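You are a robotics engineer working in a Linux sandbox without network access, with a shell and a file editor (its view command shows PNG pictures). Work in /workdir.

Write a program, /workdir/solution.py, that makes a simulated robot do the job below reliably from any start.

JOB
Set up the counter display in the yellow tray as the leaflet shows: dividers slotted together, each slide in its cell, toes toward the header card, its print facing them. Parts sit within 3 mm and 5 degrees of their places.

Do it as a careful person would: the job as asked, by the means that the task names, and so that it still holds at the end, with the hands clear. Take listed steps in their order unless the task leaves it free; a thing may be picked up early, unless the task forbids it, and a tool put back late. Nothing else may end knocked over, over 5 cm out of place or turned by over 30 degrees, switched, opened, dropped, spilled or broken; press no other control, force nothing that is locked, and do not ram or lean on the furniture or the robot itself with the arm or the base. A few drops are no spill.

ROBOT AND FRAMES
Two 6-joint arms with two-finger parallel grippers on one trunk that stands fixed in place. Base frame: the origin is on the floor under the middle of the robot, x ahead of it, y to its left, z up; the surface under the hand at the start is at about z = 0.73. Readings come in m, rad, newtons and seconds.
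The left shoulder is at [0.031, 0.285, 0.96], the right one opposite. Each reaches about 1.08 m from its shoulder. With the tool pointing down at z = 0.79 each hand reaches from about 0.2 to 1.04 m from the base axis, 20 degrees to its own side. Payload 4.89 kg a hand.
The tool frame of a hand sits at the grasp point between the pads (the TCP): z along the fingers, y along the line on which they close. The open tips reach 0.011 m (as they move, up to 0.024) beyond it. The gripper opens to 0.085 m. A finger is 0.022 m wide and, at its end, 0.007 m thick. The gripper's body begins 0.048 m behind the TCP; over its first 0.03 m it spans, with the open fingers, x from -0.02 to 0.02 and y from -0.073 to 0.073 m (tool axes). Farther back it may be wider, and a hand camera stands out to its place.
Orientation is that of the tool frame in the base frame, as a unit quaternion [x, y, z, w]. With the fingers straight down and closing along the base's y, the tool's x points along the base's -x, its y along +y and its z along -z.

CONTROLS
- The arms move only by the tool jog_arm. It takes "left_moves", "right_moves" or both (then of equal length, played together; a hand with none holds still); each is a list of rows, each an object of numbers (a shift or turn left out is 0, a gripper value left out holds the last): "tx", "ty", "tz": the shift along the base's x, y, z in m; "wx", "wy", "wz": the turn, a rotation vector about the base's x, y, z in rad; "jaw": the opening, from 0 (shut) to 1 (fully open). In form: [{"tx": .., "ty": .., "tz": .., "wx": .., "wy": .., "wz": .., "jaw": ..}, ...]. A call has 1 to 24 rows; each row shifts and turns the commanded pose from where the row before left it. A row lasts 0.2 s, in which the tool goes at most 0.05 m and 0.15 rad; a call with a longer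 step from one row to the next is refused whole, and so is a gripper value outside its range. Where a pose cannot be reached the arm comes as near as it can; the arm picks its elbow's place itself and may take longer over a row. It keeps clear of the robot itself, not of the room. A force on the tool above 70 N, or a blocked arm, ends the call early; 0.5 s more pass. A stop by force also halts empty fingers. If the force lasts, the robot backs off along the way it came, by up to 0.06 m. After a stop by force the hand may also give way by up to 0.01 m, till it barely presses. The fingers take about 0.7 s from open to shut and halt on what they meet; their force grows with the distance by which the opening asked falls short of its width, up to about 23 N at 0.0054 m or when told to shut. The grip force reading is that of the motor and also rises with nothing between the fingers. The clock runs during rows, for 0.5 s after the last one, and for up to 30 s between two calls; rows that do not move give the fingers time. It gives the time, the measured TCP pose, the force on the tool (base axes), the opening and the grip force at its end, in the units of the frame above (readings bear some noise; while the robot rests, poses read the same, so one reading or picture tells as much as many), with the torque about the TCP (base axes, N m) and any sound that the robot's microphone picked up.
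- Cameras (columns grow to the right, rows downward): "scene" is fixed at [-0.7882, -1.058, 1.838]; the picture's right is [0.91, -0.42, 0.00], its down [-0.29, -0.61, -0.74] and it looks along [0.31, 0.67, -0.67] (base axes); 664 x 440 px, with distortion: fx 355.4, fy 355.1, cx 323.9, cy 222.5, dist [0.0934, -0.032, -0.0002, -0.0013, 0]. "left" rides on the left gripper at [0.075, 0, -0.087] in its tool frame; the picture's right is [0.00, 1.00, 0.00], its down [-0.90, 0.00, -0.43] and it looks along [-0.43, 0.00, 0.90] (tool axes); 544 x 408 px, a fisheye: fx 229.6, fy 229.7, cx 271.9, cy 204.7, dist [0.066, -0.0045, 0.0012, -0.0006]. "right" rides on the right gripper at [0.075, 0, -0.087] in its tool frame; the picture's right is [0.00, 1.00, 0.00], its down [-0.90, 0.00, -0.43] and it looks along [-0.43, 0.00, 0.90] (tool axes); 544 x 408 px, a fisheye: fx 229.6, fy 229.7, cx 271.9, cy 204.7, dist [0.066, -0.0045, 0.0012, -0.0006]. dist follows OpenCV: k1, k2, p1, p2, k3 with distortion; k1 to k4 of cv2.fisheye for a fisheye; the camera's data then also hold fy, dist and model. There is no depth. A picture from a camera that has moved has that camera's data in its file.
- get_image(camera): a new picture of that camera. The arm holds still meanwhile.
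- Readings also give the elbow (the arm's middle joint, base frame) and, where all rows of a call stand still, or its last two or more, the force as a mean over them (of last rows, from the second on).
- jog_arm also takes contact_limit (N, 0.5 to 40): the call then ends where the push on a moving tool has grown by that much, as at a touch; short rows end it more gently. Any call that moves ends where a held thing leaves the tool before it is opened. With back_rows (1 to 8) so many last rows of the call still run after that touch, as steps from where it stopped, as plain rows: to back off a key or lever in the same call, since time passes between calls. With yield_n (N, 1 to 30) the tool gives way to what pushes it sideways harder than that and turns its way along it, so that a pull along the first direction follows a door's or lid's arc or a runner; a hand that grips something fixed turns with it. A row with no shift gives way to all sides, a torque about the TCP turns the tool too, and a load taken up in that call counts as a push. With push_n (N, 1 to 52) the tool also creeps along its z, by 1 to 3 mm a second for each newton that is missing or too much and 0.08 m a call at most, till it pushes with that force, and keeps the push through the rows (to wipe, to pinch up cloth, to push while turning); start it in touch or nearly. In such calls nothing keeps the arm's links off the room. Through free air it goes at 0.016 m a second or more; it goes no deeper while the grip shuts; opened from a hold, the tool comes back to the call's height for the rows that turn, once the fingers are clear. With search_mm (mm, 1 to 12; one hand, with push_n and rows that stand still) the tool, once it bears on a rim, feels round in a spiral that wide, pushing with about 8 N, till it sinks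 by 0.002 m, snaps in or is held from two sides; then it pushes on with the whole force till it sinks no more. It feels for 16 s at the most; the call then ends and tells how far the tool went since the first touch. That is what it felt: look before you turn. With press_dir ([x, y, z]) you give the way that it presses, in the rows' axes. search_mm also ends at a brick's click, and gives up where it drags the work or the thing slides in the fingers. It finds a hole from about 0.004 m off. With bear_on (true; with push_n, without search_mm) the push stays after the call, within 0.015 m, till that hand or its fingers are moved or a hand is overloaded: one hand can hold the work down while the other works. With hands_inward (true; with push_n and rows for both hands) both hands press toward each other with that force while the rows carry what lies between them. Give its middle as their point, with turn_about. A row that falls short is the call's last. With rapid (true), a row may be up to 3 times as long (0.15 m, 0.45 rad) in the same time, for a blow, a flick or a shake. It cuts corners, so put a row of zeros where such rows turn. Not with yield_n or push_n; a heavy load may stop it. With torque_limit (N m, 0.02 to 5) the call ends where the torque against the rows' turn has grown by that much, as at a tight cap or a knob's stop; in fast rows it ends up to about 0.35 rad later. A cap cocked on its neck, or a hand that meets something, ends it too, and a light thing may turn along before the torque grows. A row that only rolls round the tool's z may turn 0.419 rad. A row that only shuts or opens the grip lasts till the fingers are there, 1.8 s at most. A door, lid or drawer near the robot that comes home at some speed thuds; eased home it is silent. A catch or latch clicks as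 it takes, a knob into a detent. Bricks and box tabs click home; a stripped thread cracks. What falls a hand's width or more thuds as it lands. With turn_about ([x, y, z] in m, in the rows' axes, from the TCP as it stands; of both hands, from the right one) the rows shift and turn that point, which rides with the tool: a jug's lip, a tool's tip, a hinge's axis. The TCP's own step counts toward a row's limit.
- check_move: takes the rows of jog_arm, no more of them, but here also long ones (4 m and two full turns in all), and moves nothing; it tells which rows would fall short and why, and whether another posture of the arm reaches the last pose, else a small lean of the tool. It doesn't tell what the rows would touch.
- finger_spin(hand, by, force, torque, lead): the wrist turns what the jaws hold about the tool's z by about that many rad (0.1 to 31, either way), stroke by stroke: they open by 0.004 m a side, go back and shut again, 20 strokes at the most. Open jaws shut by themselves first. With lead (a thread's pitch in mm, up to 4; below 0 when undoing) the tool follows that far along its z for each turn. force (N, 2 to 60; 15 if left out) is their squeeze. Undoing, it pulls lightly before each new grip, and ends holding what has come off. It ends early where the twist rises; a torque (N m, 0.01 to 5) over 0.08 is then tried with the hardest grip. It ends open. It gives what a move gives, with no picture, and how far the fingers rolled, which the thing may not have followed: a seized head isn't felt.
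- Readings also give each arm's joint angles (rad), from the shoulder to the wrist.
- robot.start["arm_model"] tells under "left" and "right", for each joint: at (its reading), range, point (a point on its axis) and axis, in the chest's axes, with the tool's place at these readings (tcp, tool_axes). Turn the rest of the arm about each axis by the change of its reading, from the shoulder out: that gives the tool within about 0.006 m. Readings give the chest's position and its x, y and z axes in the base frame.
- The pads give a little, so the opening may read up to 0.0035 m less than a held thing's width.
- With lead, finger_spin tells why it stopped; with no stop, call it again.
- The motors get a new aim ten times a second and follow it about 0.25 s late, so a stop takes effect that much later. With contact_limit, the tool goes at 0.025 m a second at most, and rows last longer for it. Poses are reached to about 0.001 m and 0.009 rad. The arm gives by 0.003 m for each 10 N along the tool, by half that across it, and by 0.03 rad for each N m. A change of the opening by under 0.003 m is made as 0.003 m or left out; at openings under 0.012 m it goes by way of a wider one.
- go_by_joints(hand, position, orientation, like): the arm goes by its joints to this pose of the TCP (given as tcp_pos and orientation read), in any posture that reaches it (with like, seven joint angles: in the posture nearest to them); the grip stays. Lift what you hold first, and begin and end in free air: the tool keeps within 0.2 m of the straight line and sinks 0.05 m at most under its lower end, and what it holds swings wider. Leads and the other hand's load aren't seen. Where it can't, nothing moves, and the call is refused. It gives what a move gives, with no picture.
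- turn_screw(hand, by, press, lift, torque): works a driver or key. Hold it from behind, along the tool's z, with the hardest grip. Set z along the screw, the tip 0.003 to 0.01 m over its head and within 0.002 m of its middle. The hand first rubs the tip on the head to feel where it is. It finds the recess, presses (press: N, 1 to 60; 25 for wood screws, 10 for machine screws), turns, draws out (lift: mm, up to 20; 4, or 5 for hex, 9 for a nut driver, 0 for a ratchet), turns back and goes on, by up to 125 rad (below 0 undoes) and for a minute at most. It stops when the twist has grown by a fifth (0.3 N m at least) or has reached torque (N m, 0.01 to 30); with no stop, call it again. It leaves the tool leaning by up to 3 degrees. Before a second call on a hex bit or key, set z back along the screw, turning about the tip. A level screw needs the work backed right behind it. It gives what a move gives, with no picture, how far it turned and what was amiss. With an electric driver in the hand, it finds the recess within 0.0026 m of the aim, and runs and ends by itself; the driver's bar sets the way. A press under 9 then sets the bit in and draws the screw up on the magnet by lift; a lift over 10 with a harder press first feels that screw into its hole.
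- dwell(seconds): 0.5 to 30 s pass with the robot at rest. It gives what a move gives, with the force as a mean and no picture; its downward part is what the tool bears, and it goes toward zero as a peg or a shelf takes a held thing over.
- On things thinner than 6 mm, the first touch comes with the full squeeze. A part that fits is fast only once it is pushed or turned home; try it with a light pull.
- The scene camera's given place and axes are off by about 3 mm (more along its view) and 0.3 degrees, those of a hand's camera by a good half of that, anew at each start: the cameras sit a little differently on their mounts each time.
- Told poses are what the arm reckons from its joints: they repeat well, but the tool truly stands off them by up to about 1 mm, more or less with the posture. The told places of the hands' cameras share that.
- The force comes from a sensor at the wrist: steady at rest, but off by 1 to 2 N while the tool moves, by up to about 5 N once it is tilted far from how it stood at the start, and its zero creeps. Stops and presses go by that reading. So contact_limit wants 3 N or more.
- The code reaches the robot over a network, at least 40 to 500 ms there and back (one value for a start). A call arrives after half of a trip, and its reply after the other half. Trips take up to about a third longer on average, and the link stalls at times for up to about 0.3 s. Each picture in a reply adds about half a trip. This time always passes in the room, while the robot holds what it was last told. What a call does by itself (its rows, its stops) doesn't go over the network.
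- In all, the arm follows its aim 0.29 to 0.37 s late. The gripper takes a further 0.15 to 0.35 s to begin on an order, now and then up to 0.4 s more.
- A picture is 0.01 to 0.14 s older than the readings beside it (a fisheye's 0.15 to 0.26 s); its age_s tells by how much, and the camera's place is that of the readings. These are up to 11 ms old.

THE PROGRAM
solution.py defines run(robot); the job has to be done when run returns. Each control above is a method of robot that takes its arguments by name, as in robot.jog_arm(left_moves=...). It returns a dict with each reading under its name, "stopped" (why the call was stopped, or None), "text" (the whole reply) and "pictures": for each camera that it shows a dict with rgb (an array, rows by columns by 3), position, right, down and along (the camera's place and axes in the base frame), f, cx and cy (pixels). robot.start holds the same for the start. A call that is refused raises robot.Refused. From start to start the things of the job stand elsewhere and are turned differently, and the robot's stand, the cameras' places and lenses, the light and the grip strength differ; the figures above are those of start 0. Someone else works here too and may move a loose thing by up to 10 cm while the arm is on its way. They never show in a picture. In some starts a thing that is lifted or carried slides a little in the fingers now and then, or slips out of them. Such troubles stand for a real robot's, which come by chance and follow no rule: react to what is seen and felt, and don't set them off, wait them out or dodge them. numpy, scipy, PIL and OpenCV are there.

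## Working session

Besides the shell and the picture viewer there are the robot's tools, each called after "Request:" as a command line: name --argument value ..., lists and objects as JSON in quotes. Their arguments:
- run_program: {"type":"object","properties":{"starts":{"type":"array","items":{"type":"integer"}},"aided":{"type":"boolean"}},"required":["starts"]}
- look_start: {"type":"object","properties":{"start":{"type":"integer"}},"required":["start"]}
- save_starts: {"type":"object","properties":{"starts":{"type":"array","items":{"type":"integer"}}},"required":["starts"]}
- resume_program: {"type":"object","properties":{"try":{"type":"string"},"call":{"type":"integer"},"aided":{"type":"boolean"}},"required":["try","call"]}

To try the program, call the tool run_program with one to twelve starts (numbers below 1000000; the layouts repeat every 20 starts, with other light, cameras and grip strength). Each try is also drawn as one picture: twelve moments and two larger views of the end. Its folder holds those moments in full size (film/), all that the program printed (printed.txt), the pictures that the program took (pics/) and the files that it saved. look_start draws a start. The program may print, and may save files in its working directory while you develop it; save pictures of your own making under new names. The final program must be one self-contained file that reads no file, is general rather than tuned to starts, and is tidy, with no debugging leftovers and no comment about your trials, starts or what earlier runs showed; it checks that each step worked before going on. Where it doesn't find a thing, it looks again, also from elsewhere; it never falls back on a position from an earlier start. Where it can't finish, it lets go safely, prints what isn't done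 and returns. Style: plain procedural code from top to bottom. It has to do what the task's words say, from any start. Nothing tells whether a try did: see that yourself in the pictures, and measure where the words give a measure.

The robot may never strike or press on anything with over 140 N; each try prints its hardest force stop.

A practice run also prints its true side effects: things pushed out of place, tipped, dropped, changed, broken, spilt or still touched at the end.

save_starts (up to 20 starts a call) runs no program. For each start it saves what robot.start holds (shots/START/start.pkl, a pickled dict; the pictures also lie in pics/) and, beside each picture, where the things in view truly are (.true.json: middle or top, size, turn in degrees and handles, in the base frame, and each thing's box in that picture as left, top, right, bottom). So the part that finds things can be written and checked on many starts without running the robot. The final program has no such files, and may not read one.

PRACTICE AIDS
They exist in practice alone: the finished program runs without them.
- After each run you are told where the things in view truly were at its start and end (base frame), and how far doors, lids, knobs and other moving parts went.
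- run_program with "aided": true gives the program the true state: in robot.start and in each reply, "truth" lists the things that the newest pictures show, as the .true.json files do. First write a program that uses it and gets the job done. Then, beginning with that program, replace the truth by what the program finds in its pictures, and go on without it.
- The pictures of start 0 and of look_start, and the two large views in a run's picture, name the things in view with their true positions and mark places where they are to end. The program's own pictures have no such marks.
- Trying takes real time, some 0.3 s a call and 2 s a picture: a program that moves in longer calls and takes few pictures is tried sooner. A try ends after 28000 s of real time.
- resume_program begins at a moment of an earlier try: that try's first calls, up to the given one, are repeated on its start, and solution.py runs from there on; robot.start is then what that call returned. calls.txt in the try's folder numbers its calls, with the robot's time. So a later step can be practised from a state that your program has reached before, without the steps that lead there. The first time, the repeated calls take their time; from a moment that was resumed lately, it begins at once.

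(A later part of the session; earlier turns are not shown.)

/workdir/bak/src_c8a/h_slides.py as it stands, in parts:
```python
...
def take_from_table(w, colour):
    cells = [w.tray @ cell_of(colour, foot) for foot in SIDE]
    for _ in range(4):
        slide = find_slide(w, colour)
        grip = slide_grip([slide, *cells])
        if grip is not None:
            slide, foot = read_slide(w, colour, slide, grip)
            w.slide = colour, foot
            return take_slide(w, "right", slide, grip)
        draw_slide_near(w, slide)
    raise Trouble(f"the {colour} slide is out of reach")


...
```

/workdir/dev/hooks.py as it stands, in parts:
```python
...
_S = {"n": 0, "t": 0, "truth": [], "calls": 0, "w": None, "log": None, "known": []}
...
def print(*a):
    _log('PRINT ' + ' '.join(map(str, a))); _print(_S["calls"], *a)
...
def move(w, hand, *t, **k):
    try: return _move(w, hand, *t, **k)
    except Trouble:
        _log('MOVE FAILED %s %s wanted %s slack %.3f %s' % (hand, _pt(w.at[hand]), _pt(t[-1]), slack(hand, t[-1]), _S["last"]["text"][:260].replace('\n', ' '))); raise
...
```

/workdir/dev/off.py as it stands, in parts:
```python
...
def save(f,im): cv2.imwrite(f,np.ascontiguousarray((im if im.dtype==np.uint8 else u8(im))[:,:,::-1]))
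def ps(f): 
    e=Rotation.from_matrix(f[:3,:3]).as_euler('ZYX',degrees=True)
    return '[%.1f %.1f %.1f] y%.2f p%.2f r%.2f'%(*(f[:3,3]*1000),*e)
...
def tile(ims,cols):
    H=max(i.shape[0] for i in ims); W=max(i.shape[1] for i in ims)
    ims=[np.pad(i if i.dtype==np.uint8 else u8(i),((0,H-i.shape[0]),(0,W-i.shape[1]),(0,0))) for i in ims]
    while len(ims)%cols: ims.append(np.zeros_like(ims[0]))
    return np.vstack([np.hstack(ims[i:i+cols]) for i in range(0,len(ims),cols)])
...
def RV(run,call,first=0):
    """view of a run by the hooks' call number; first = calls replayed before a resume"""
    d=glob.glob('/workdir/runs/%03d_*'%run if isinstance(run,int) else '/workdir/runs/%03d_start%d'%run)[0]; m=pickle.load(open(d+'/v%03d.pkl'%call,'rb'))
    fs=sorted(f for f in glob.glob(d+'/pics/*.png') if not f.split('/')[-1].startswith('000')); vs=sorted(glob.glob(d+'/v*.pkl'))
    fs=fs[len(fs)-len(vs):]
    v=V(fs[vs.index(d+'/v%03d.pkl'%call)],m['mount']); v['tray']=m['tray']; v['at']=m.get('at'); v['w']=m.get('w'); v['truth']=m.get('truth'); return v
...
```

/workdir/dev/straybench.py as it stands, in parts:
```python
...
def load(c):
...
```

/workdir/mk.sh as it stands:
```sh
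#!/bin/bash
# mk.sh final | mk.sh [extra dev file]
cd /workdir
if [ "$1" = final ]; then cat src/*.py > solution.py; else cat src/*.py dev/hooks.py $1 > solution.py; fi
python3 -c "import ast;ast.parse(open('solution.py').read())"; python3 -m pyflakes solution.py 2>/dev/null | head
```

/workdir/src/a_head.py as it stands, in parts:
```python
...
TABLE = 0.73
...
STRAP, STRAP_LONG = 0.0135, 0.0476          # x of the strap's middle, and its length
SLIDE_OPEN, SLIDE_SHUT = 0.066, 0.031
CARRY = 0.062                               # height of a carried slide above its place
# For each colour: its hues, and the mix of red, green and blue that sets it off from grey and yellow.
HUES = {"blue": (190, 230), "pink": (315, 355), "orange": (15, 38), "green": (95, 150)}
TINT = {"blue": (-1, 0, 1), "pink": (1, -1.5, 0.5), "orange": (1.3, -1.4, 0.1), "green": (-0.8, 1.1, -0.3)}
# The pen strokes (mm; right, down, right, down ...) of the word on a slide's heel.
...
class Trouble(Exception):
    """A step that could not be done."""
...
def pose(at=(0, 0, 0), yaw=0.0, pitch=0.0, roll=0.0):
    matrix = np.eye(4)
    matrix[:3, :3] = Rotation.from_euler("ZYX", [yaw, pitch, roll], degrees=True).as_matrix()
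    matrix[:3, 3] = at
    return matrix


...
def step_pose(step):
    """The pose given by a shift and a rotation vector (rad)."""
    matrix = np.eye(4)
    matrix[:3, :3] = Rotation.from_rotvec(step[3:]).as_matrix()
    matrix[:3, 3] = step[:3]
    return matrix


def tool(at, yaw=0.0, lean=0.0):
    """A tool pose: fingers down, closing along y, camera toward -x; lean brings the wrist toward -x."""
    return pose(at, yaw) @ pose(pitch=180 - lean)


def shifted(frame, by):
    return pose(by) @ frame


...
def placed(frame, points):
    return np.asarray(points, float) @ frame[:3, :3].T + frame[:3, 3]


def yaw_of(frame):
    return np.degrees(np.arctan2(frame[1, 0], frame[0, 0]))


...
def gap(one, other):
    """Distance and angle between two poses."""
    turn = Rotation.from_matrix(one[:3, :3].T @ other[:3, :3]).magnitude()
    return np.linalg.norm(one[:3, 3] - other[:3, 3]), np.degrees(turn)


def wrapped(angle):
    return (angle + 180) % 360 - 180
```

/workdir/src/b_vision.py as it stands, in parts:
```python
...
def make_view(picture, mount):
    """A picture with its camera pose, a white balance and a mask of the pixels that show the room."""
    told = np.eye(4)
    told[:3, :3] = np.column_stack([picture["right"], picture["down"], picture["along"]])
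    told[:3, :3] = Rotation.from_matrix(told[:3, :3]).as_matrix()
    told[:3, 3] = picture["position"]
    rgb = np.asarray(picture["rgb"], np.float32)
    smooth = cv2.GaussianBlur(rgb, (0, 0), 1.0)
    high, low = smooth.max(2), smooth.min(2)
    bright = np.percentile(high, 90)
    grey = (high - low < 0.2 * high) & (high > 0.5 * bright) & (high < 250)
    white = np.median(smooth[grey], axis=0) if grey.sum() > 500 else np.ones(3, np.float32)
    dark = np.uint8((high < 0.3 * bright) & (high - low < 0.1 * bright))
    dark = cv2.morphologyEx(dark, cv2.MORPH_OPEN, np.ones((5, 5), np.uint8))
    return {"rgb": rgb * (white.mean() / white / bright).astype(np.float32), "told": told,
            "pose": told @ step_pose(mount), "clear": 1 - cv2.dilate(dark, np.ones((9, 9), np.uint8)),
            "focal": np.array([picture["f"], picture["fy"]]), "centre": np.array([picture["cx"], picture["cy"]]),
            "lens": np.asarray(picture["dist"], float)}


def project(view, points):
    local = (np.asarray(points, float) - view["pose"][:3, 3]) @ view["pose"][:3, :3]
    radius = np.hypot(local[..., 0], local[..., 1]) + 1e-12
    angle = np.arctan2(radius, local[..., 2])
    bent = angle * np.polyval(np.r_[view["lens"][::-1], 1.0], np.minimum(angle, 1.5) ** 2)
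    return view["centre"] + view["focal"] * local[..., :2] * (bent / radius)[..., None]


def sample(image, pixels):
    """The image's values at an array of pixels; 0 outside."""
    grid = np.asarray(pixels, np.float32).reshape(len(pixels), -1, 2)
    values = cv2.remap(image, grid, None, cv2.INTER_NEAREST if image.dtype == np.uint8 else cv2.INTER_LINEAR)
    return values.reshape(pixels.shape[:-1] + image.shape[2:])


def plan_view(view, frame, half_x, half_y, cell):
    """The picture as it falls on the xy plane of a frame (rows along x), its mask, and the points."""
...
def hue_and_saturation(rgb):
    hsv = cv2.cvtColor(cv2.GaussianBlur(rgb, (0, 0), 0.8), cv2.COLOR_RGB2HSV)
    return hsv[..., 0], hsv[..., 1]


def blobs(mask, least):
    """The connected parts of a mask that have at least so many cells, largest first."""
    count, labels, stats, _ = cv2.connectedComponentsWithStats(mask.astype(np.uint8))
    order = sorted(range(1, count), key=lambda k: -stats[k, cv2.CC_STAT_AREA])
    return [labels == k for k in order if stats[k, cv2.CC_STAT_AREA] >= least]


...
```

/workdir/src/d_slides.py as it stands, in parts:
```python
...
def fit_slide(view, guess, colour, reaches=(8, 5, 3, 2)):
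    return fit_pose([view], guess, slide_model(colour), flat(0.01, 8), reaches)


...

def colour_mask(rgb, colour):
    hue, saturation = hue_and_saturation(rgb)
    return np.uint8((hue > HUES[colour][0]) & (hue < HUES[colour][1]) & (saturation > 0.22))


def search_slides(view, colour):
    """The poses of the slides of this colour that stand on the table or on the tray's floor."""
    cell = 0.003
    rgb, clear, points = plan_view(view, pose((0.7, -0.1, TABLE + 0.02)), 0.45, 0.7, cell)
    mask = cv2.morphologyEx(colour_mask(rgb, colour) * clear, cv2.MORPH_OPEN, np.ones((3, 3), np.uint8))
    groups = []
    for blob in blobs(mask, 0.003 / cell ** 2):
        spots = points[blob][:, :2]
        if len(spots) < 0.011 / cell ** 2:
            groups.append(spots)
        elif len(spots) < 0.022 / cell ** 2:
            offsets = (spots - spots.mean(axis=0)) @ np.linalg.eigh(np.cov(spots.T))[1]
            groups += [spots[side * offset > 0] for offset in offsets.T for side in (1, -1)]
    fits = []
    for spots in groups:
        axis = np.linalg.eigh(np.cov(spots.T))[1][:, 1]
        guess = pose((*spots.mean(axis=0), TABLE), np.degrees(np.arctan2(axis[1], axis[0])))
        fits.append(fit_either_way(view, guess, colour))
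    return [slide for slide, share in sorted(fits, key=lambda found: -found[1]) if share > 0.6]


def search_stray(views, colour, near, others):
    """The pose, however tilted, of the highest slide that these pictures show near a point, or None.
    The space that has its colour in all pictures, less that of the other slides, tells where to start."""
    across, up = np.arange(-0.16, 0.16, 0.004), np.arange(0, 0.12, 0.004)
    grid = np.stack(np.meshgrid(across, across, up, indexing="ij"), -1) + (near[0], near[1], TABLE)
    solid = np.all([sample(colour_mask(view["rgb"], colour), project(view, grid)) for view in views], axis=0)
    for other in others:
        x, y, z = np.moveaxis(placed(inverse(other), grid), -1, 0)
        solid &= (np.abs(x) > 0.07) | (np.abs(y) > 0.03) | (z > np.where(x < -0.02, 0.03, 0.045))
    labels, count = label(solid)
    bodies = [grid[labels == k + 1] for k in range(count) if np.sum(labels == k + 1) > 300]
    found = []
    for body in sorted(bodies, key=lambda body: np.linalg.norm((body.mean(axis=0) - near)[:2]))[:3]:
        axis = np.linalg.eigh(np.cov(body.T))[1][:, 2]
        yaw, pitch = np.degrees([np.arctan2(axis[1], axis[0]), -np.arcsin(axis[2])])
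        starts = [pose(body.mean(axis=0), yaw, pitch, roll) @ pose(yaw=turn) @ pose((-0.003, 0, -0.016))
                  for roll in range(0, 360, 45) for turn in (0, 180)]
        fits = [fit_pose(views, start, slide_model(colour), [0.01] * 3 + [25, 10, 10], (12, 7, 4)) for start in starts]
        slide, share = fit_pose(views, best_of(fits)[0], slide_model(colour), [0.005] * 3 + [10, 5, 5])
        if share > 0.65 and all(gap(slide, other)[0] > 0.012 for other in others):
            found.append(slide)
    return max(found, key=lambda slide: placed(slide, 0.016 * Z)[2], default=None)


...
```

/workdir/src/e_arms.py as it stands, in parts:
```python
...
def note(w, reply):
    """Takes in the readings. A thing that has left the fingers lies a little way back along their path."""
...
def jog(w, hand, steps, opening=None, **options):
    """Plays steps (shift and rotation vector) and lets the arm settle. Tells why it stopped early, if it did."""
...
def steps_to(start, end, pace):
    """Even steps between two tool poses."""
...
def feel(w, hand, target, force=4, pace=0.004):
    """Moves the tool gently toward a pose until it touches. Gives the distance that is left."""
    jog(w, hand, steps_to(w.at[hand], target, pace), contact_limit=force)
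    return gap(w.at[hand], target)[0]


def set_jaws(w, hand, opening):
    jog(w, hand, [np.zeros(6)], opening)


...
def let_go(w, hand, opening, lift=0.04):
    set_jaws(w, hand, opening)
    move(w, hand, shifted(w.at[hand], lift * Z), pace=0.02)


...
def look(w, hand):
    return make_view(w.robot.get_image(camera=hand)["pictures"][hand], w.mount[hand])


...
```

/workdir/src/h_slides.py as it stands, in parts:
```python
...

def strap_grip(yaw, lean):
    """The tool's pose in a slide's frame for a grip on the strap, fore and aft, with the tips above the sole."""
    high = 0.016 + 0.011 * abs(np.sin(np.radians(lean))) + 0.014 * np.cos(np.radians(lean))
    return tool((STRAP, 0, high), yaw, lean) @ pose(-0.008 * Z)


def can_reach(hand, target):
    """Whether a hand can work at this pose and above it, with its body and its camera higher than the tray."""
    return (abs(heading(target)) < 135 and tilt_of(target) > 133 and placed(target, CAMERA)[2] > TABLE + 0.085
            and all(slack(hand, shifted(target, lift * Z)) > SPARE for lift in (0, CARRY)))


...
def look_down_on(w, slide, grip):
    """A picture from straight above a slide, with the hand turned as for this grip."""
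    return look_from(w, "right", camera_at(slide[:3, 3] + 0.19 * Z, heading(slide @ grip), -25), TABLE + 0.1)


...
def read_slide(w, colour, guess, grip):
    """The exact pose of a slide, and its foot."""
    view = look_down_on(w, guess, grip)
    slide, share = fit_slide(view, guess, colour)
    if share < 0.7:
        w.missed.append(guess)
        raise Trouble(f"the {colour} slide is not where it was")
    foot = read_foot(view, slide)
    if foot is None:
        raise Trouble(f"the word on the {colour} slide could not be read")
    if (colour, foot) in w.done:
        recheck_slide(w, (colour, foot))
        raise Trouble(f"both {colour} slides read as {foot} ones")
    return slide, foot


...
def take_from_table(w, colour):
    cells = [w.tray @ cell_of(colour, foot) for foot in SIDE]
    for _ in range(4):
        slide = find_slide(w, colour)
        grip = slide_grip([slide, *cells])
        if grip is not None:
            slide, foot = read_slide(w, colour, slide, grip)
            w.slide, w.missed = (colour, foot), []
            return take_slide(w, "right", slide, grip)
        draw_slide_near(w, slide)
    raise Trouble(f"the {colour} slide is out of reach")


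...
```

View /tmp/a.png

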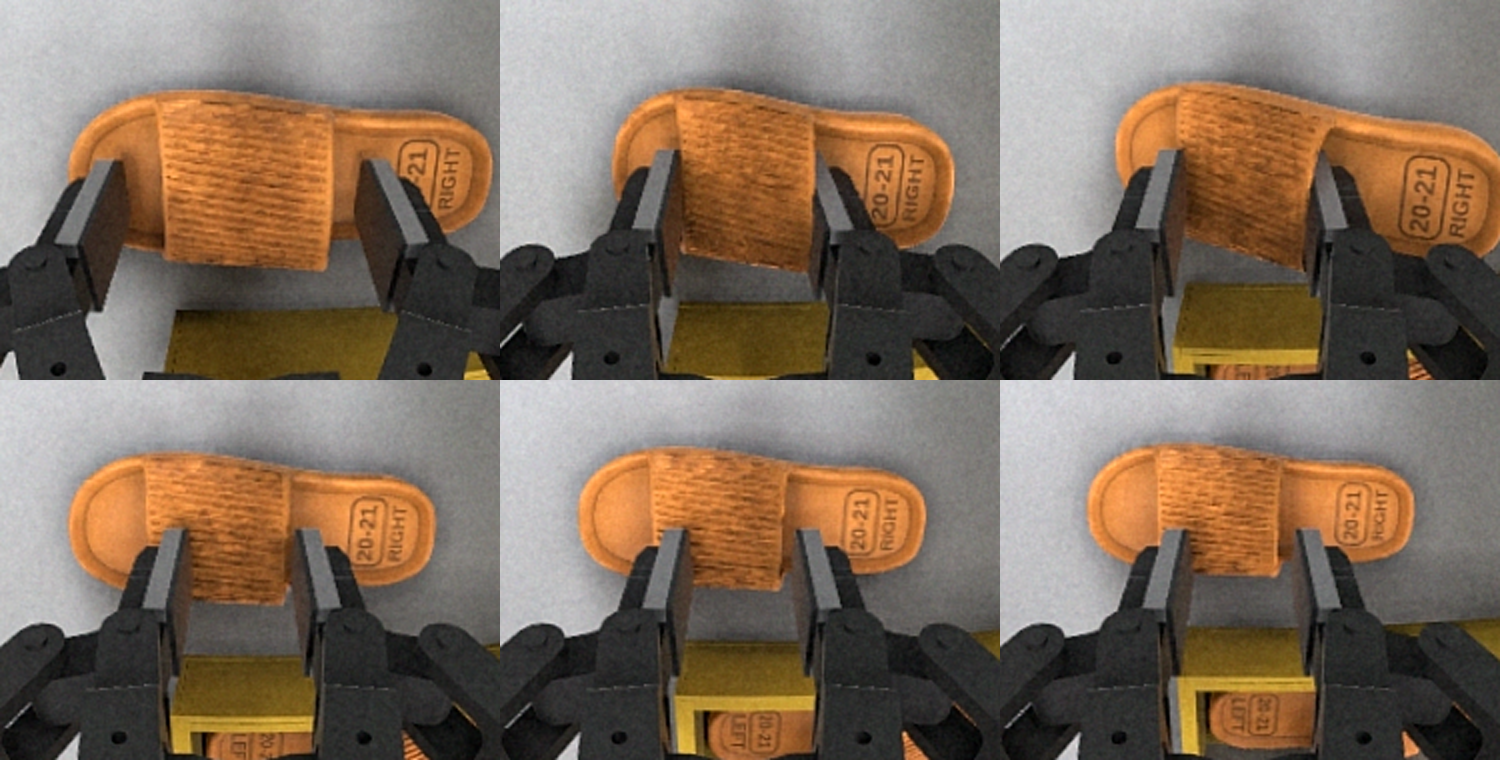

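```bash
cd /workdir; cat > dev/griptest.py <<'E'

def _resume(robot):
    w = SimpleNamespace(robot=robot, **_pk.load(open(_WF,'rb'))['w']); note(w, robot.start)
    home = pose(_HOME[:3], _HOME[3]); slide = home
    set_jaws(w, 'right', SLIDE_OPEN)
    for dy, dz, lean, pitch, shut in _VAR:
        grip = pose((0, dy/1000, dz/1000)) @ pose((STRAP, 0, 0.02), pitch=pitch) @ pose((-STRAP, 0, -0.02)) @ strap_grip(_YAW, lean)
        view = look_down_on(w, slide, strap_grip(_YAW, -25))
        t = min((t for t in _S["truth"] if t['name'].startswith(_COL)), key=lambda t: np.linalg.norm(np.subtract(t['centre'], home[:3, 3])))
        slide, share = fit_slide(view, pose((*t['centre'][:2], TABLE), t['yaw'] + 90), _COL)
        if t['tilt'] > 5: print('tilted', t); return
        move(w, 'right', shifted(slide @ grip, 0.032 * Z), pace=0.02, opening=SLIDE_OPEN)
        left = feel(w, 'right', slide @ grip)
        jog(w, 'right', [np.zeros(6)], shut / 1000); L = _S["last"]; a = 'left %.1f F%s w%.1f g%.1f' % (left * 1000, L['right_contact_force'], w.width['right'] * 1000, L['right_finger_force'])
        stop = jog(w, 'right', steps_to(w.at['right'], shifted(slide @ grip, 0.03 * Z), 0.015)); L = _S["last"]
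        look(w, 'right'); t = min((t for t in _S["truth"] if t['name'].startswith(_COL)), key=lambda t: np.linalg.norm(np.subtract(t['centre'], home[:3, 3])))
        d = (np.array(t['centre']) - slide[:3, 3]) @ slide[:3, :3] * 1000
        print('dy %g dz %g lean %g pitch %g shut %g: %s -> w%.1f g%.1f d[%.0f %.0f %.0f] tilt %g yaw %.0f %s' % (dy, dz, lean, pitch, shut, a, w.width['right'] * 1000, L['right_finger_force'], d[0], d[1], d[2] - 52, t['tilt'], wrapped(t['yaw'] + 90 - yaw_of(slide)), 'LOST' if stop else ''))
        if w.holds['right']:
            move(w, 'right', shifted(home @ grip, 0.012 * Z), pace=0.02); feel(w, 'right', shifted(home @ grip, 0.0015 * Z), 5); slide = home
        let_go(w, 'right', SLIDE_OPEN, 0.03)
E
cat > /tmp/x1.py <<'E'
_WF='/workdir/runs/028_start413/v307.pkl'; _HOME=(0.8665,-0.119,0.73,0); _YAW=90; _COL='orange'
_VAR=[(0,0,-25,0,31),(0,0,-25,0,36),(0,0,0,0,31),(0,0,-12,0,31),(6,0,-25,0,31),(-6,0,-25,0,31),(10,0,-25,0,31),(-10,0,-25,0,31),(0,-2,-25,0,31),(0,2,-25,0,31),(0,0,-25,8,31),(0,0,-25,0,20),(0,0,0,0,20),(8,0,0,0,20),(-8,0,0,0,20),(8,0,-25,0,20),(-8,0,-25,0,20),(0,0,-25,0,31)]
E
cat dev/griptest.py >> /tmp/x1.py; ./mk.sh /tmp/x1.py
```

```text
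(no output)
```

Request:
resume_program --try "028_start413" --call 309 --aided true

```text
start 413: the program crashed; ended at 927 s after 110 calls; force stops 0; side effects: none; picture: runs/030_start413/film.png
truly, at the start (base frame, m): display tray middle [0.833, 0.092, 0.756], turned 89.0 degrees; three-slot divider middle [0.822, 0.356, 0.755], turned 4.0 degrees; one-slot divider middle [0.82, 0.394, 0.755], turned 4.0 degrees; one-slot divider middle [0.824, 0.318, 0.755], turned 4.0 degrees; one-slot divider middle [0.827, 0.28, 0.755], turned 4.0 degrees; header card middle [0.817, 0.429, 0.805], turned 4.0 degrees; blue slide middle [0.894, -0.189, 0.752], turned -91.0 degrees; blue slide middle [0.685, -0.278, 0.752], turned -93.0 degrees; pink slide middle [0.89, -0.364, 0.752], turned -96.0 degrees; pink slide middle [0.689, -0.103, 0.752], turned -84.0 degrees; orange slide middle [0.707, -0.38, 0.752], turned -59.0 degrees; orange slide middle [0.863, -0.115, 0.752], turned -94.0 degrees; green slide middle [0.684, -0.187, 0.752], turned -98.0 degrees; green slide middle [0.838, -0.273, 0.752], turned -94.0 degrees; card stand middle [0.822, 0.356, 0.741], turned -86.0 degrees
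truly, at the end (base frame, m): display tray middle [0.751, 0.081, 0.756], turned 90.0 degrees; three-slot divider middle [0.753, 0.081, 0.751], turned -90.0 degrees; one-slot divider middle [0.752, 0.014, 0.751], turned 0.0 degrees; one-slot divider middle [0.753, 0.081, 0.751], turned 0.0 degrees; one-slot divider middle [0.753, 0.147, 0.751], turned 0.0 degrees; header card middle [0.817, 0.426, 0.805], turned 4.0 degrees; blue slide middle [0.68, -0.019, 0.756], turned 89.0 degrees; blue slide middle [0.68, 0.048, 0.756], turned 89.0 degrees; pink slide middle [0.68, 0.115, 0.756], turned 89.0 degrees; pink slide middle [0.679, 0.182, 0.756], turned 90.0 degrees; orange slide middle [0.827, -0.019, 0.756], turned 89.0 degrees; orange slide middle [0.866, -0.118, 0.752], turned -90.0 degrees; green slide middle [0.684, -0.187, 0.752], turned -98.0 degrees; green slide middle [0.838, -0.273, 0.752], turned -94.0 degrees; leaflet middle [1.132, 0.0, 0.863], turned -98.0 degrees; yellow sole layer middle [0.705, 0.644, 0.745], turned -90.0 degrees
8 dy 0 dz 0 lean -25 pitch 0 shut 31: left 0.9 F[-1.2, -1.7, 5.1] w33.5 g8.1 -> w33.1 g9.5 d[-3 1 -2] tilt 5 yaw -1 
19 dy 0 dz 0 lean -25 pitch 0 shut 36: left 0.4 F[-0.5, -1.1, 1.1] w44.3 g1.8 -> w33.8 g0.0 d[2 -19 -30] tilt 0 yaw -5 LOST
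28 dy 0 dz 0 lean 0 pitch 0 shut 31: left 1.4 F[0.3, -1.4, 2.6] w33.5 g8.3 -> w33.1 g8.3 d[-3 -0 -1] tilt 4 yaw -0 
39 dy 0 dz 0 lean -12 pitch 0 shut 31: left 0.2 F[-1.5, -1.4, 5.5] w33.5 g12.4 -> w31.0 g0.4 d[5 1 -30] tilt 0 yaw -0 LOST
48 dy 6 dz 0 lean -25 pitch 0 shut 31: left 0.6 F[-1.1, -1.8, 3.9] w33.8 g10.4 -> w33.8 g10.2 d[-2 1 0] tilt 1 yaw -1 
59 dy -6 dz 0 lean -25 pitch 0 shut 31: left 1.2 F[-0.7, -1.0, 4.4] w33.8 g13.5 -> w33.8 g13.5 d[-0 1 -3] tilt 1 yaw 2 
70 dy 10 dz 0 lean -25 pitch 0 shut 31: left 0.9 F[0.1, -1.1, 4.7] w33.8 g13.6 -> w33.8 g13.7 d[-2 1 -2] tilt 0 yaw -3 
81 dy -10 dz 0 lean -25 pitch 0 shut 31: left 0.6 F[0.4, -1.3, 4.1] w33.8 g14.0 -> w33.8 g15.0 d[-1 1 -3] tilt 2 yaw 1 
92 dy 0 dz -2 lean -25 pitch 0 shut 31: left 0.4 F[-1.4, -1.8, 5.2] w33.5 g10.0 -> w33.5 g9.8 d[-1 1 -3] tilt 1 yaw -1 
103 dy 0 dz 2 lean -25 pitch 0 shut 31: left 0.6 F[-0.1, -0.7, 4.6] w33.5 g8.8 -> w33.1 g9.8 d[-2 0 -2] tilt 3 yaw -0 
110 END real 255 s, sim 927 s, calls 110, looks 21
Traceback (most recent call last):
  File "solution.py", line 1737, in run
    try: (globals().get('_resume') or _run)(_Robot(robot))
         ~~~~~~~~~~~~~~~~~~~~~~~~~~~~~~~~~~^^^^^^^^^^^^^^^
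  File "solution.py", line 1757, in _resume
    move(w, 'right', shifted(slide @ grip, 0.032 * Z), pace=0.02, opening=SLIDE_OPEN)
    ~~~~^^^^^^^^^^^^^^^^^^^^^^^^^^^^^^^^^^^^^^^^^^^^^^^^^^^^^^^^^^^^^^^^^^^^^^^^^^^^^
  File "solution.py", line 1718, in move
    try: return _move(w, hand, *t, **k)
                ~~~~~^^^^^^^^^^^^^^^^^^
  File "solution.py", line 703, in move
    raise Trouble(f"the {hand} hand did not get to its place ({stopped or 'out of reach'})")
<run_path>.Trouble: the right hand did not get to its place (out of reach)
```

```bash
cd /workdir; cat > /tmp/x1.py <<'E'
_WF='/workdir/runs/028_start413/v307.pkl'; _HOME=(0.8665,-0.119,0.73,0); _YAW=90; _COL='orange'
_VAR=[(dy,0,lean,0,shut) for shut in (31,22) for lean in (-25,-12,0) for dy in (-12,-8,8,12)]+[(0,0,-25,0,22),(0,0,0,0,22)]
E
cat dev/griptest.py >> /tmp/x1.py; ./mk.sh /tmp/x1.py
```

```text
(no output)
```

Request:
resume_program --try "028_start413" --call 309 --aided true

```text
start 413: the program crashed; ended at 1150 s after 238 calls; force stops 0; side effects: show orange r is still touched; picture: runs/031_start413/film.png
truly, at the start (base frame, m): display tray middle [0.833, 0.092, 0.756], turned 89.0 degrees; three-slot divider middle [0.822, 0.356, 0.755], turned 4.0 degrees; one-slot divider middle [0.82, 0.394, 0.755], turned 4.0 degrees; one-slot divider middle [0.824, 0.318, 0.755], turned 4.0 degrees; one-slot divider middle [0.827, 0.28, 0.755], turned 4.0 degrees; header card middle [0.817, 0.429, 0.805], turned 4.0 degrees; blue slide middle [0.894, -0.189, 0.752], turned -91.0 degrees; blue slide middle [0.685, -0.278, 0.752], turned -93.0 degrees; pink slide middle [0.89, -0.364, 0.752], turned -96.0 degrees; pink slide middle [0.689, -0.103, 0.752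], turned -84.0 degrees; orange slide middle [0.707, -0.38, 0.752], turned -59.0 degrees; orange slide middle [0.863, -0.115, 0.752], turned -94.0 degrees; green slide middle [0.684, -0.187, 0.752], turned -98.0 degrees; green slide middle [0.838, -0.273, 0.752], turned -94.0 degrees; card stand middle [0.822, 0.356, 0.741], turned -86.0 degrees
truly, at the end (base frame, m): display tray middle [0.751, 0.081, 0.756], turned 90.0 degrees; three-slot divider middle [0.753, 0.081, 0.751], turned -90.0 degrees; one-slot divider middle [0.752, 0.014, 0.751], turned 0.0 degrees; one-slot divider middle [0.753, 0.081, 0.751], turned 0.0 degrees; one-slot divider middle [0.753, 0.147, 0.751], turned 0.0 degrees; header card middle [0.817, 0.426, 0.805], turned 4.0 degrees; blue slide middle [0.68, -0.019, 0.756], turned 89.0 degrees; blue slide middle [0.68, 0.048, 0.756], turned 89.0 degrees; pink slide middle [0.68, 0.115, 0.756], turned 89.0 degrees; pink slide middle [0.679, 0.182, 0.756], turned 90.0 degrees; orange slide middle [0.827, -0.019, 0.756], turned 89.0 degrees; orange slide middle [0.866, -0.123, 0.775], turned -86.0 degrees; green slide middle [0.684, -0.187, 0.752], turned -98.0 degrees; green slide middle [0.838, -0.273, 0.752], turned -94.0 degrees; leaflet middle [1.132, 0.0, 0.863], turned -98.0 degrees; yellow sole layer middle [0.705, 0.644, 0.745], turned -90.0 degrees
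30] tilt 1 yaw 1 LOST
116 dy 8 dz 0 lean 0 pitch 0 shut 31: left 0.4 F[0.2, -0.2, 2.7] w35.3 g16.7 -> w35.3 g15.8 d[0 1 -5] tilt 3 yaw -2 
127 dy 12 dz 0 lean 0 pitch 0 shut 31: left 0.8 F[-0.1, -0.8, 4.4] w35.3 g18.4 -> w35.3 g19.9 d[1 1 -2] tilt 1 yaw 0 
138 dy -12 dz 0 lean -25 pitch 0 shut 22: left 1.3 F[0.4, -1.2, 4.3] w31.7 g30.2 -> w31.7 g29.5 d[0 2 -2] tilt 1 yaw 0 
149 dy -8 dz 0 lean -25 pitch 0 shut 22: left 0.6 F[-0.5, -1.8, 3.9] w31.7 g27.3 -> w31.0 g31.1 d[-1 1 -2] tilt 1 yaw 3 
160 dy 8 dz 0 lean -25 pitch 0 shut 22: left 0.5 F[0.5, -2.1, 4.8] w29.5 g30.0 -> w29.5 g29.3 d[-2 1 -2] tilt 2 yaw -2 
171 dy 12 dz 0 lean -25 pitch 0 shut 22: left 1.0 F[-1.0, -2.1, 6.7] w31.7 g28.5 -> w29.9 g30.7 d[-3 2 -5] tilt 2 yaw -4 
182 dy -12 dz 0 lean -12 pitch 0 shut 22: left 1.1 F[-0.7, -1.3, 3.6] w32.4 g31.0 -> w32.4 g30.4 d[0 1 -2] tilt 0 yaw 1 
193 dy -8 dz 0 lean -12 pitch 0 shut 22: left 0.4 F[-1.0, -0.3, 3.5] w32.4 g33.0 -> w32.0 g31.8 d[0 0 -1] tilt 0 yaw 1 
204 dy 8 dz 0 lean -12 pitch 0 shut 22: left 0.7 F[-1.0, 0.2, 4.0] w31.3 g27.8 -> w30.2 g31.1 d[-0 -0 -3] tilt 0 yaw -0 
215 dy 12 dz 0 lean -12 pitch 0 shut 22: left 0.3 F[0.5, -1.1, 3.8] w33.5 g33.4 -> w32.8 g30.7 d[1 1 -4] tilt 2 yaw 0 
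226 dy -12 dz 0 lean 0 pitch 0 shut 22: left 0.9 F[-0.3, -1.4, 4.0] w33.8 g33.7 -> w33.1 g33.6 d[-0 1 -3] tilt 0 yaw 1 
237 dy -8 dz 0 lean 0 pitch 0 shut 22: left 0.4 F[-3.7, -1.5, 10.0] w31.0 g32.4 -> w22.3 g4.9 d[-0 -4 -6] tilt 26 yaw 3 LOST
238 END real 520 s, sim 1150 s, calls 238, looks 44
Traceback (most recent call last):
  File "solution.py", line 1737, in run
    try: (globals().get('_resume') or _run)(_Robot(robot))
         ~~~~~~~~~~~~~~~~~~~~~~~~~~~~~~~~~~^^^^^^^^^^^^^^^
  File "solution.py", line 1765, in _resume
    move(w, 'right', shifted(home @ grip, 0.012 * Z), pace=0.02); feel(w, 'right', shifted(home @ grip, 0.0015 * Z), 5); slide = home
    ~~~~^^^^^^^^^^^^^^^^^^^^^^^^^^^^^^^^^^^^^^^^^^^^^^^^^^^^^^^^
  File "solution.py", line 1718, in move
    try: return _move(w, hand, *t, **k)
                ~~~~~^^^^^^^^^^^^^^^^^^
  File "solution.py", line 703, in move
    raise Trouble(f"the {hand} hand did not get to its place ({stopped or 'out of reach'})")
<run_path>.Trouble: the right hand did not get to its place (out of reach)
```

```bash
cd /workdir; grep PRINT runs/031_start413/log.txt | cut -c15-140 | head -12
```

```text
 dy -12 dz 0 lean -25 pitch 0 shut 31: left 0.7 F[-0.3, -1.4, 4.4] w34.6 g13.7 -> w34.6 g15.7 d[0 1 -2] tilt 2 yaw 1 
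 dy -8 dz 0 lean -25 pitch 0 shut 31: left 0.9 F[-0.8, -1.3, 4.4] w33.8 g14.0 -> w33.8 g14.1 d[-0 -0 -2] tilt 1 yaw 0 
 dy 8 dz 0 lean -25 pitch 0 shut 31: left 1.2 F[-0.5, 0.0, 5.7] w33.8 g13.7 -> w34.6 g11.4 d[-0 -1 -2] tilt 1 yaw -0 
 dy 12 dz 0 lean -25 pitch 0 shut 31: left 0.8 F[-1.1, -2.6, 5.2] w33.8 g11.4 -> w34.6 g12.2 d[-3 3 -4] tilt 2 yaw -5 
 dy -12 dz 0 lean -12 pitch 0 shut 31: left 0.5 F[-0.8, -1.1, 3.2] w34.9 g16.4 -> w34.9 g16.8 d[-0 1 -2] tilt 0 yaw 1 
 dy -8 dz 0 lean -12 pitch 0 shut 31: left 0.4 F[-0.3, -0.9, 3.3] w34.9 g16.0 -> w34.9 g16.8 d[1 1 -1] tilt 0 yaw -0 
 dy 8 dz 0 lean -12 pitch 0 shut 31: left 1.6 F[-1.4, -1.3, 4.5] w33.8 g11.3 -> w33.8 g11.6 d[0 1 -3] tilt 1 yaw -0 
 dy 12 dz 0 lean -12 pitch 0 shut 31: left 0.8 F[0.0, -1.6, 4.2] w35.3 g15.7 -> w35.6 g17.9 d[1 0 -2] tilt 1 yaw -0 
 dy -12 dz 0 lean 0 pitch 0 shut 31: left 1.5 F[-0.7, -1.4, 4.7] w35.3 g18.4 -> w35.6 g19.1 d[1 2 -3] tilt 0 yaw -1 
 dy -8 dz 0 lean 0 pitch 0 shut 31: left 0.7 F[-2.1, 0.7, 6.7] w35.3 g14.2 -> w30.2 g0.5 d[7 -6 -30] tilt 1 yaw 1 LOST
 dy 8 dz 0 lean 0 pitch 0 shut 31: left 0.4 F[0.2, -0.2, 2.7] w35.3 g16.7 -> w35.3 g15.8 d[0 1 -5] tilt 3 yaw -2 
 dy 12 dz 0 lean 0 pitch 0 shut 31: left 0.8 F[-0.1, -0.8, 4.4] w35.3 g18.4 -> w35.3 g19.9 d[1 1 -2] tilt 1 yaw 0 
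```

```bash
cd /workdir; python3 - <<'E'
p='src/h_slides.py'; s=open(p).read()
old=s[s.index("def strap_grip"):s.index("def can_reach")]
new='''def strap_grip(yaw, lean):
    """The tool's pose in a slide's frame for a grip on the strap, fore and aft, with the tips above the sole.
    The pads cover one leg of the strap's arch: squeezed at its crown alone, the slide tips over."""
    sine, cosine = abs(np.sin(np.radians(lean))), np.cos(np.radians(lean))
    aside = 0.012 * cosine ** 2 * (1 if lean > 0 else -1)
    return pose(STRAP * X, yaw) @ tool((aside, 0, 0.016 + 0.011 * sine + 0.014 * cosine), lean=lean) @ pose(-0.008 * Z)


'''
open(p,'w').write(s.replace(old,new))
E
cat > dev/colstat.py <<'E'
exec(open('/workdir/dev/off.py').read())
from multiprocessing import Pool
cases=[]
for d in sorted(glob.glob('/workdir/runs/028_*')):
    for l in open(d+'/log.txt'):
        if 'LOOK' in l and ('find_slide' in l or 'find_stray' in l): cases.append((int(d[-3:]),int(l.split()[0])))
def one(a):
    v=RV((28,a[0]),a[1]); h,s=hue_and_saturation(v['rgb']); out=[]
    for t in v['truth']:
        if 'slide' in t['name'] and t['tilt']<5:
            f=pose((*t['centre'][:2],t['centre'][2]-0.022),t['yaw']+90)
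            if gap(f,v['tray'])[0]<0.16: continue
            P=placed(f,[(x,y,0.02) for x in np.arange(-0.055,0.056,0.005) for y in (-0.012,-0.006,0,0.006,0.012)]); q=project(v,P)
            if sample(v['clear'],q).all():
                H,S,B=sample(h,q),sample(s,q),sample(v['rgb'].max(2),q)
                out.append((t['name'].split()[0],a,np.percentile((H-20*(t['name'][0]=='p'))%360+20*(t['name'][0]=='p'),[15,85]),np.percentile(S,15),np.percentile(B,15)))
    return out
with Pool(2) as p: R=sum(p.map(one,cases),[])
for c in HUES:
    r=[x for x in R if x[0]==c]; print(c,len(r),'hue lo',np.percentile([x[2][0] for x in r],[0,2,10,50]).round(),'hi',np.percentile([x[2][1] for x in r],[50,90,98,100]).round(),'sat',np.percentile([x[3] for x in r],[0,2,10,50]).round(2),'val',np.percentile([x[4] for x in r],[0,2,10,50]).round(2))
for st,c,P in ((413,272,(0.332,-0.775)),(414,311,(0.296,-0.695)),(419,429,(0.342,-0.77))):
    v=RV((28,st),c); h,s=hue_and_saturation(v['rgb']); q=project(v,np.array([(P[0]+x,P[1]+y,0.75) for x in (-0.01,0,0.01) for y in (-0.01,0,0.01)])); print(st,np.median(sample(h,q)),np.median(sample(s,q)),np.median(sample(v['rgb'].max(2),q)))
E
python3 dev/colstat.py
```

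```text
blue 24 hue lo [203. 203. 207. 209.] hi [211. 211. 212. 212.] sat [0.36 0.36 0.38 0.44] val [0.85 0.85 0.86 0.92]
pink 79 hue lo [230. 244. 283. 338.] hi [343. 347. 348. 349.] sat [0.07 0.08 0.11 0.25] val [0.51 0.52 0.59 0.95]
orange 159 hue lo [24. 25. 26. 27.] hi [33. 47. 55. 59.] sat [0.39 0.41 0.46 0.53] val [0.53 0.69 0.77 0.96]
green 275 hue lo [111. 113. 114. 117.] hi [119. 123. 124. 126.] sat [0.19 0.23 0.27 0.32] val [0.42 0.48 0.65 0.77]
413 19.550209 0.34560978 0.34060898
414 17.946026 0.3814197 0.37739143
419 20.867308 0.37141535 0.31356844
```

```bash
cd /workdir; cat > /tmp/a.py <<'E'
exec(open('/workdir/dev/off.py').read())
def raw(run,call):
    d=glob.glob('/workdir/runs/%03d_start%d'%run)[0]
    fs=sorted(f for f in glob.glob(d+'/pics/*.png') if not f.split('/')[-1].startswith('000')); vs=sorted(glob.glob(d+'/v*.pkl')); fs=fs[len(fs)-len(vs):]
    return cv2.imread(fs[vs.index(d+'/v%03d.pkl'%call)])[:,:,::-1]
ims=[]
for st,cs in ((412,(191,194,197,211,219,221,228,230)),):
  for c in cs:
    r=raw((28,st),c); v=RV((28,st),c); m=r.max(2)>0
    print(c,'mean',r[m].mean().round(),'clipped',(r.max(2)>=250).mean().round(2),'top',v['rgb'].reshape(-1,3).max(0))
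    top=v['rgb'].reshape(-1,3).max(0).min()
    h,s=hue_and_saturation(np.minimum(v['rgb'],top)); glare=cv2.GaussianBlur(v['rgb'].max(2),(0,0),0.8)>0.96*top
    o=r.copy()//2
    o[(h>15)&(h<38)&(s>0.22)]=(255,120,0); o[glare&(h>=38)&(h<62)&(s>0.22)&(s<0.6)]=(255,255,0)
    o[(h>315)&(h<355)&(s>0.22)]=(255,0,100); o[glare&(h>295)&(h<355)&(s>0.06)&(s<=0.22)]=(255,0,255)
    ims.append(o)
save('/tmp/a.png',cv2.resize(tile(ims,4),None,fx=0.75,fy=0.75,interpolation=cv2.INTER_AREA))
E
python3 /tmp/a.py
```

```text
191 mean 139.0 clipped 0.13 top [0.9823 1.0046 1.0475]
194 mean 157.0 clipped 0.3 top [0.9755 0.9929 1.0354]
197 mean 133.0 clipped 0.13 top [0.9882 1.0106 1.0437]
211 mean 152.0 clipped 0.24 top [0.9648 1.     1.0402]
219 mean 165.0 clipped 0.34 top [0.9779 0.9928 1.0325]
221 mean 141.0 clipped 0.16 top [0.99   1.003  1.0331]
228 mean 130.0 clipped 0.19 top [0.9711 0.9926 1.0437]
230 mean 133.0 clipped 0.1 top [1.0139 1.0285 1.0629]
```

View /tmp/a.png

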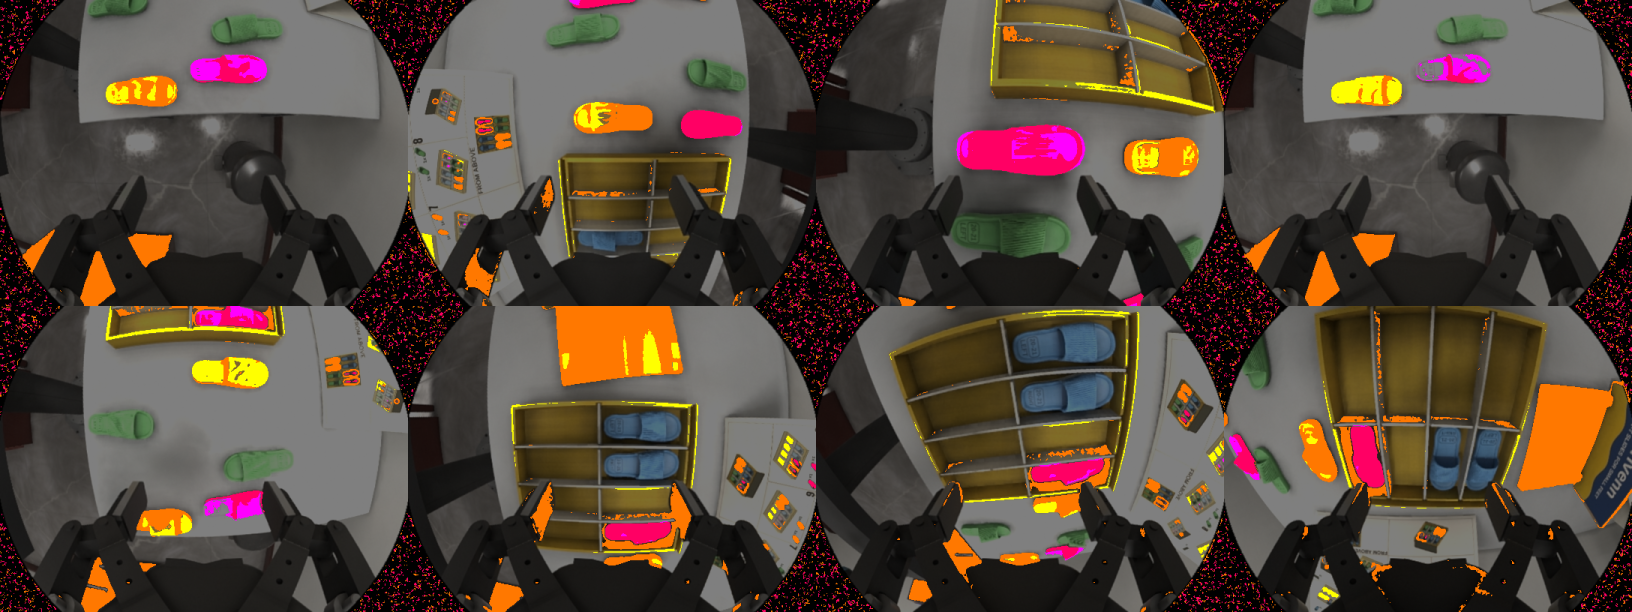

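```bash
cd /workdir; python3 - <<'E'
p='src/a_head.py'; s=open(p).read()
s=s.replace('''# For each colour: its hues, and the mix of red, green and blue that sets it off from grey and yellow.
HUES = {"blue": (190, 230), "pink": (315, 355), "orange": (15, 38), "green": (95, 150)}
''','''# For each colour: its hues; its hues and least saturation where a picture is overexposed;
# and the mix of red, green and blue that sets it off from grey and yellow.
HUES = {"blue": (190, 230), "pink": (315, 355), "orange": (15, 38), "green": (95, 150)}
PALE = {"blue": (175, 230, 0.15), "pink": (295, 355, 0.06), "orange": (15, 62, 0.22), "green": (95, 160, 0.1)}
''')
open(p,'w').write(s)
p='src/b_vision.py'; s=open(p).read()
s=s.replace('''    """A picture with its camera pose, a white balance and a mask of the pixels that show the room."""''','''    """A white-balanced picture with its camera's pose, its overexposed level and a mask of what shows the room."""''')
s=s.replace('''    return {"rgb": rgb * (white.mean() / white / bright).astype(np.float32), "told": told,
            "pose": told @ step_pose(mount), "clear": 1 - cv2.dilate(dark, np.ones((9, 9), np.uint8)),
''','''    gain = np.float32(white.mean() / white / bright)
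    return {"rgb": rgb * gain, "glare": 255 * gain.min(), "told": told, "pose": told @ step_pose(mount),
            "clear": 1 - cv2.dilate(dark, np.ones((9, 9), np.uint8)),
''')
open(p,'w').write(s)
p='src/d_slides.py'; s=open(p).read()
old=s[s.index("def colour_mask"):s.index("    fits = []\n    for spots in groups")]
new='''def colour_mask(view, colour):
    hue, saturation = hue_and_saturation(np.minimum(view["rgb"], view["glare"]))
    glare = cv2.GaussianBlur(view["rgb"].max(axis=2), (0, 0), 0.8) > 0.96 * view["glare"]
    low, high, least = (np.where(glare, pale, plain) for pale, plain in zip(PALE[colour], (*HUES[colour], 0.22)))
    return np.uint8((hue > low) & (hue < high) & (saturation > least) & ((saturation < 0.62) | (hue < HUES[colour][1])))


def search_slides(view, colour):
    """The poses of the slides of this colour that stand on the table or on the tray's floor."""
    cell = 0.003
    rgb, clear, points = plan_view(view, pose((0.7, -0.1, TABLE + 0.02)), 0.45, 0.7, cell)
    mask = sample(colour_mask(view, colour), project(view, points)) * clear
    groups = []
    for blob in blobs(cv2.morphologyEx(mask, cv2.MORPH_OPEN, np.ones((3, 3), np.uint8)), 0.003 / cell ** 2):
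        spots = points[blob][:, :2]
        if np.median(rgb[blob].max(axis=1)) < 0.43:
            continue
        if len(spots) < 0.011 / cell ** 2:
            groups.append(spots)
        elif len(spots) < 0.022 / cell ** 2:
            offsets = (spots - spots.mean(axis=0)) @ np.linalg.eigh(np.cov(spots.T))[1]
            groups += [spots[side * offset > 0] for offset in offsets.T for side in (1, -1)]
'''
s=s.replace(old,new).replace('colour_mask(view["rgb"], colour)','colour_mask(view, colour)')
open(p,'w').write(s)
p='src/h_slides.py'; s=open(p).read()
s=s.replace('''    """The exact pose of a slide, and its foot."""
    view = look_down_on(w, guess, grip)
    slide, share = fit_slide(view, guess, colour)
    if share < 0.7:
        w.missed.append(guess)
        raise Trouble(f"the {colour} slide is not where it was")
''','''    """The exact pose of a slide, and its foot. A guess that proves false is left out of the next search."""
    w.missed.append(guess)
    view = look_down_on(w, guess, grip)
    slide, share = fit_slide(view, guess, colour)
    if share < 0.7:
        raise Trouble(f"the {colour} slide is not where it was")
    w.missed = []
''').replace("w.slide, w.missed = (colour, foot), []","w.slide = colour, foot")
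open(p,'w').write(s)
E
grep -n colour_mask src/*.py
cat > dev/findbench.py <<'E'
exec(open('/workdir/dev/off.py').read())
from multiprocessing import Pool
cases=[]
for d in sorted(glob.glob('/workdir/runs/%s_*'%sys.argv[1])):
    seen=[]
    for l in open(d+'/log.txt'):
        if 'LOOK' in l and 'find_slide' in l: seen.append((int(sys.argv[1]),int(d.split('start')[1]),int(l.split()[0])))
    cases+=seen[:12:int(sys.argv[2])]
def one(a):
    v=RV(a[:2],a[2]); out=[]; n=0
    for c in HUES:
        T=[pose((*t['centre'][:2],t['centre'][2]-0.022),t['yaw']+90) for t in v['truth'] if t['name'].startswith(c+' sl')]
        F=search_slides(v,c)
        for f in T:
            P=placed(f,[(x,y,0.02) for x in np.arange(-0.065,0.066,0.005) for y in (-0.02,0,0.02)])
            if gap(f,v['tray'])[0]>0.16 and sample(v['clear'],project(v,P)).all():
                n+=1
                if not any(gap(f,g)[0]<0.006 and gap(f,g)[1]<6 for g in F): out.append('%s MISS %s %s near %s'%(a,c,ps(f),[ps(g) for g in F if gap(f,g)[0]<0.03]))
        out+=['%s FALSE %s %s'%(a,c,ps(g)) for g in F if not any(gap(f,g)[0]<0.03 for f in T) and gap(g,v['tray'])[0]>0.16]
    return n,out
with Pool(2) as p: R=p.map(one,cases)
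print(len(cases),'views',sum(r[0] for r in R),'slides'); print('\n'.join(sum((r[1] for r in R),[])))
E
time python3 dev/findbench.py 028 1
```

```text
src/d_slides.py:47:def colour_mask(view, colour):
src/d_slides.py:58:    mask = sample(colour_mask(view, colour), project(view, points)) * clear
src/d_slides.py:82:    solid = np.all([sample(colour_mask(view, colour), project(view, grid)) for view in views], axis=0)
130 views 317 slides
(28, 412, 211) MISS pink [792.0 -363.0 730.0] y3.00 p0.00 r0.00 near []
real	0m27.701s
user	0m51.173s
sys	0m2.643s
```

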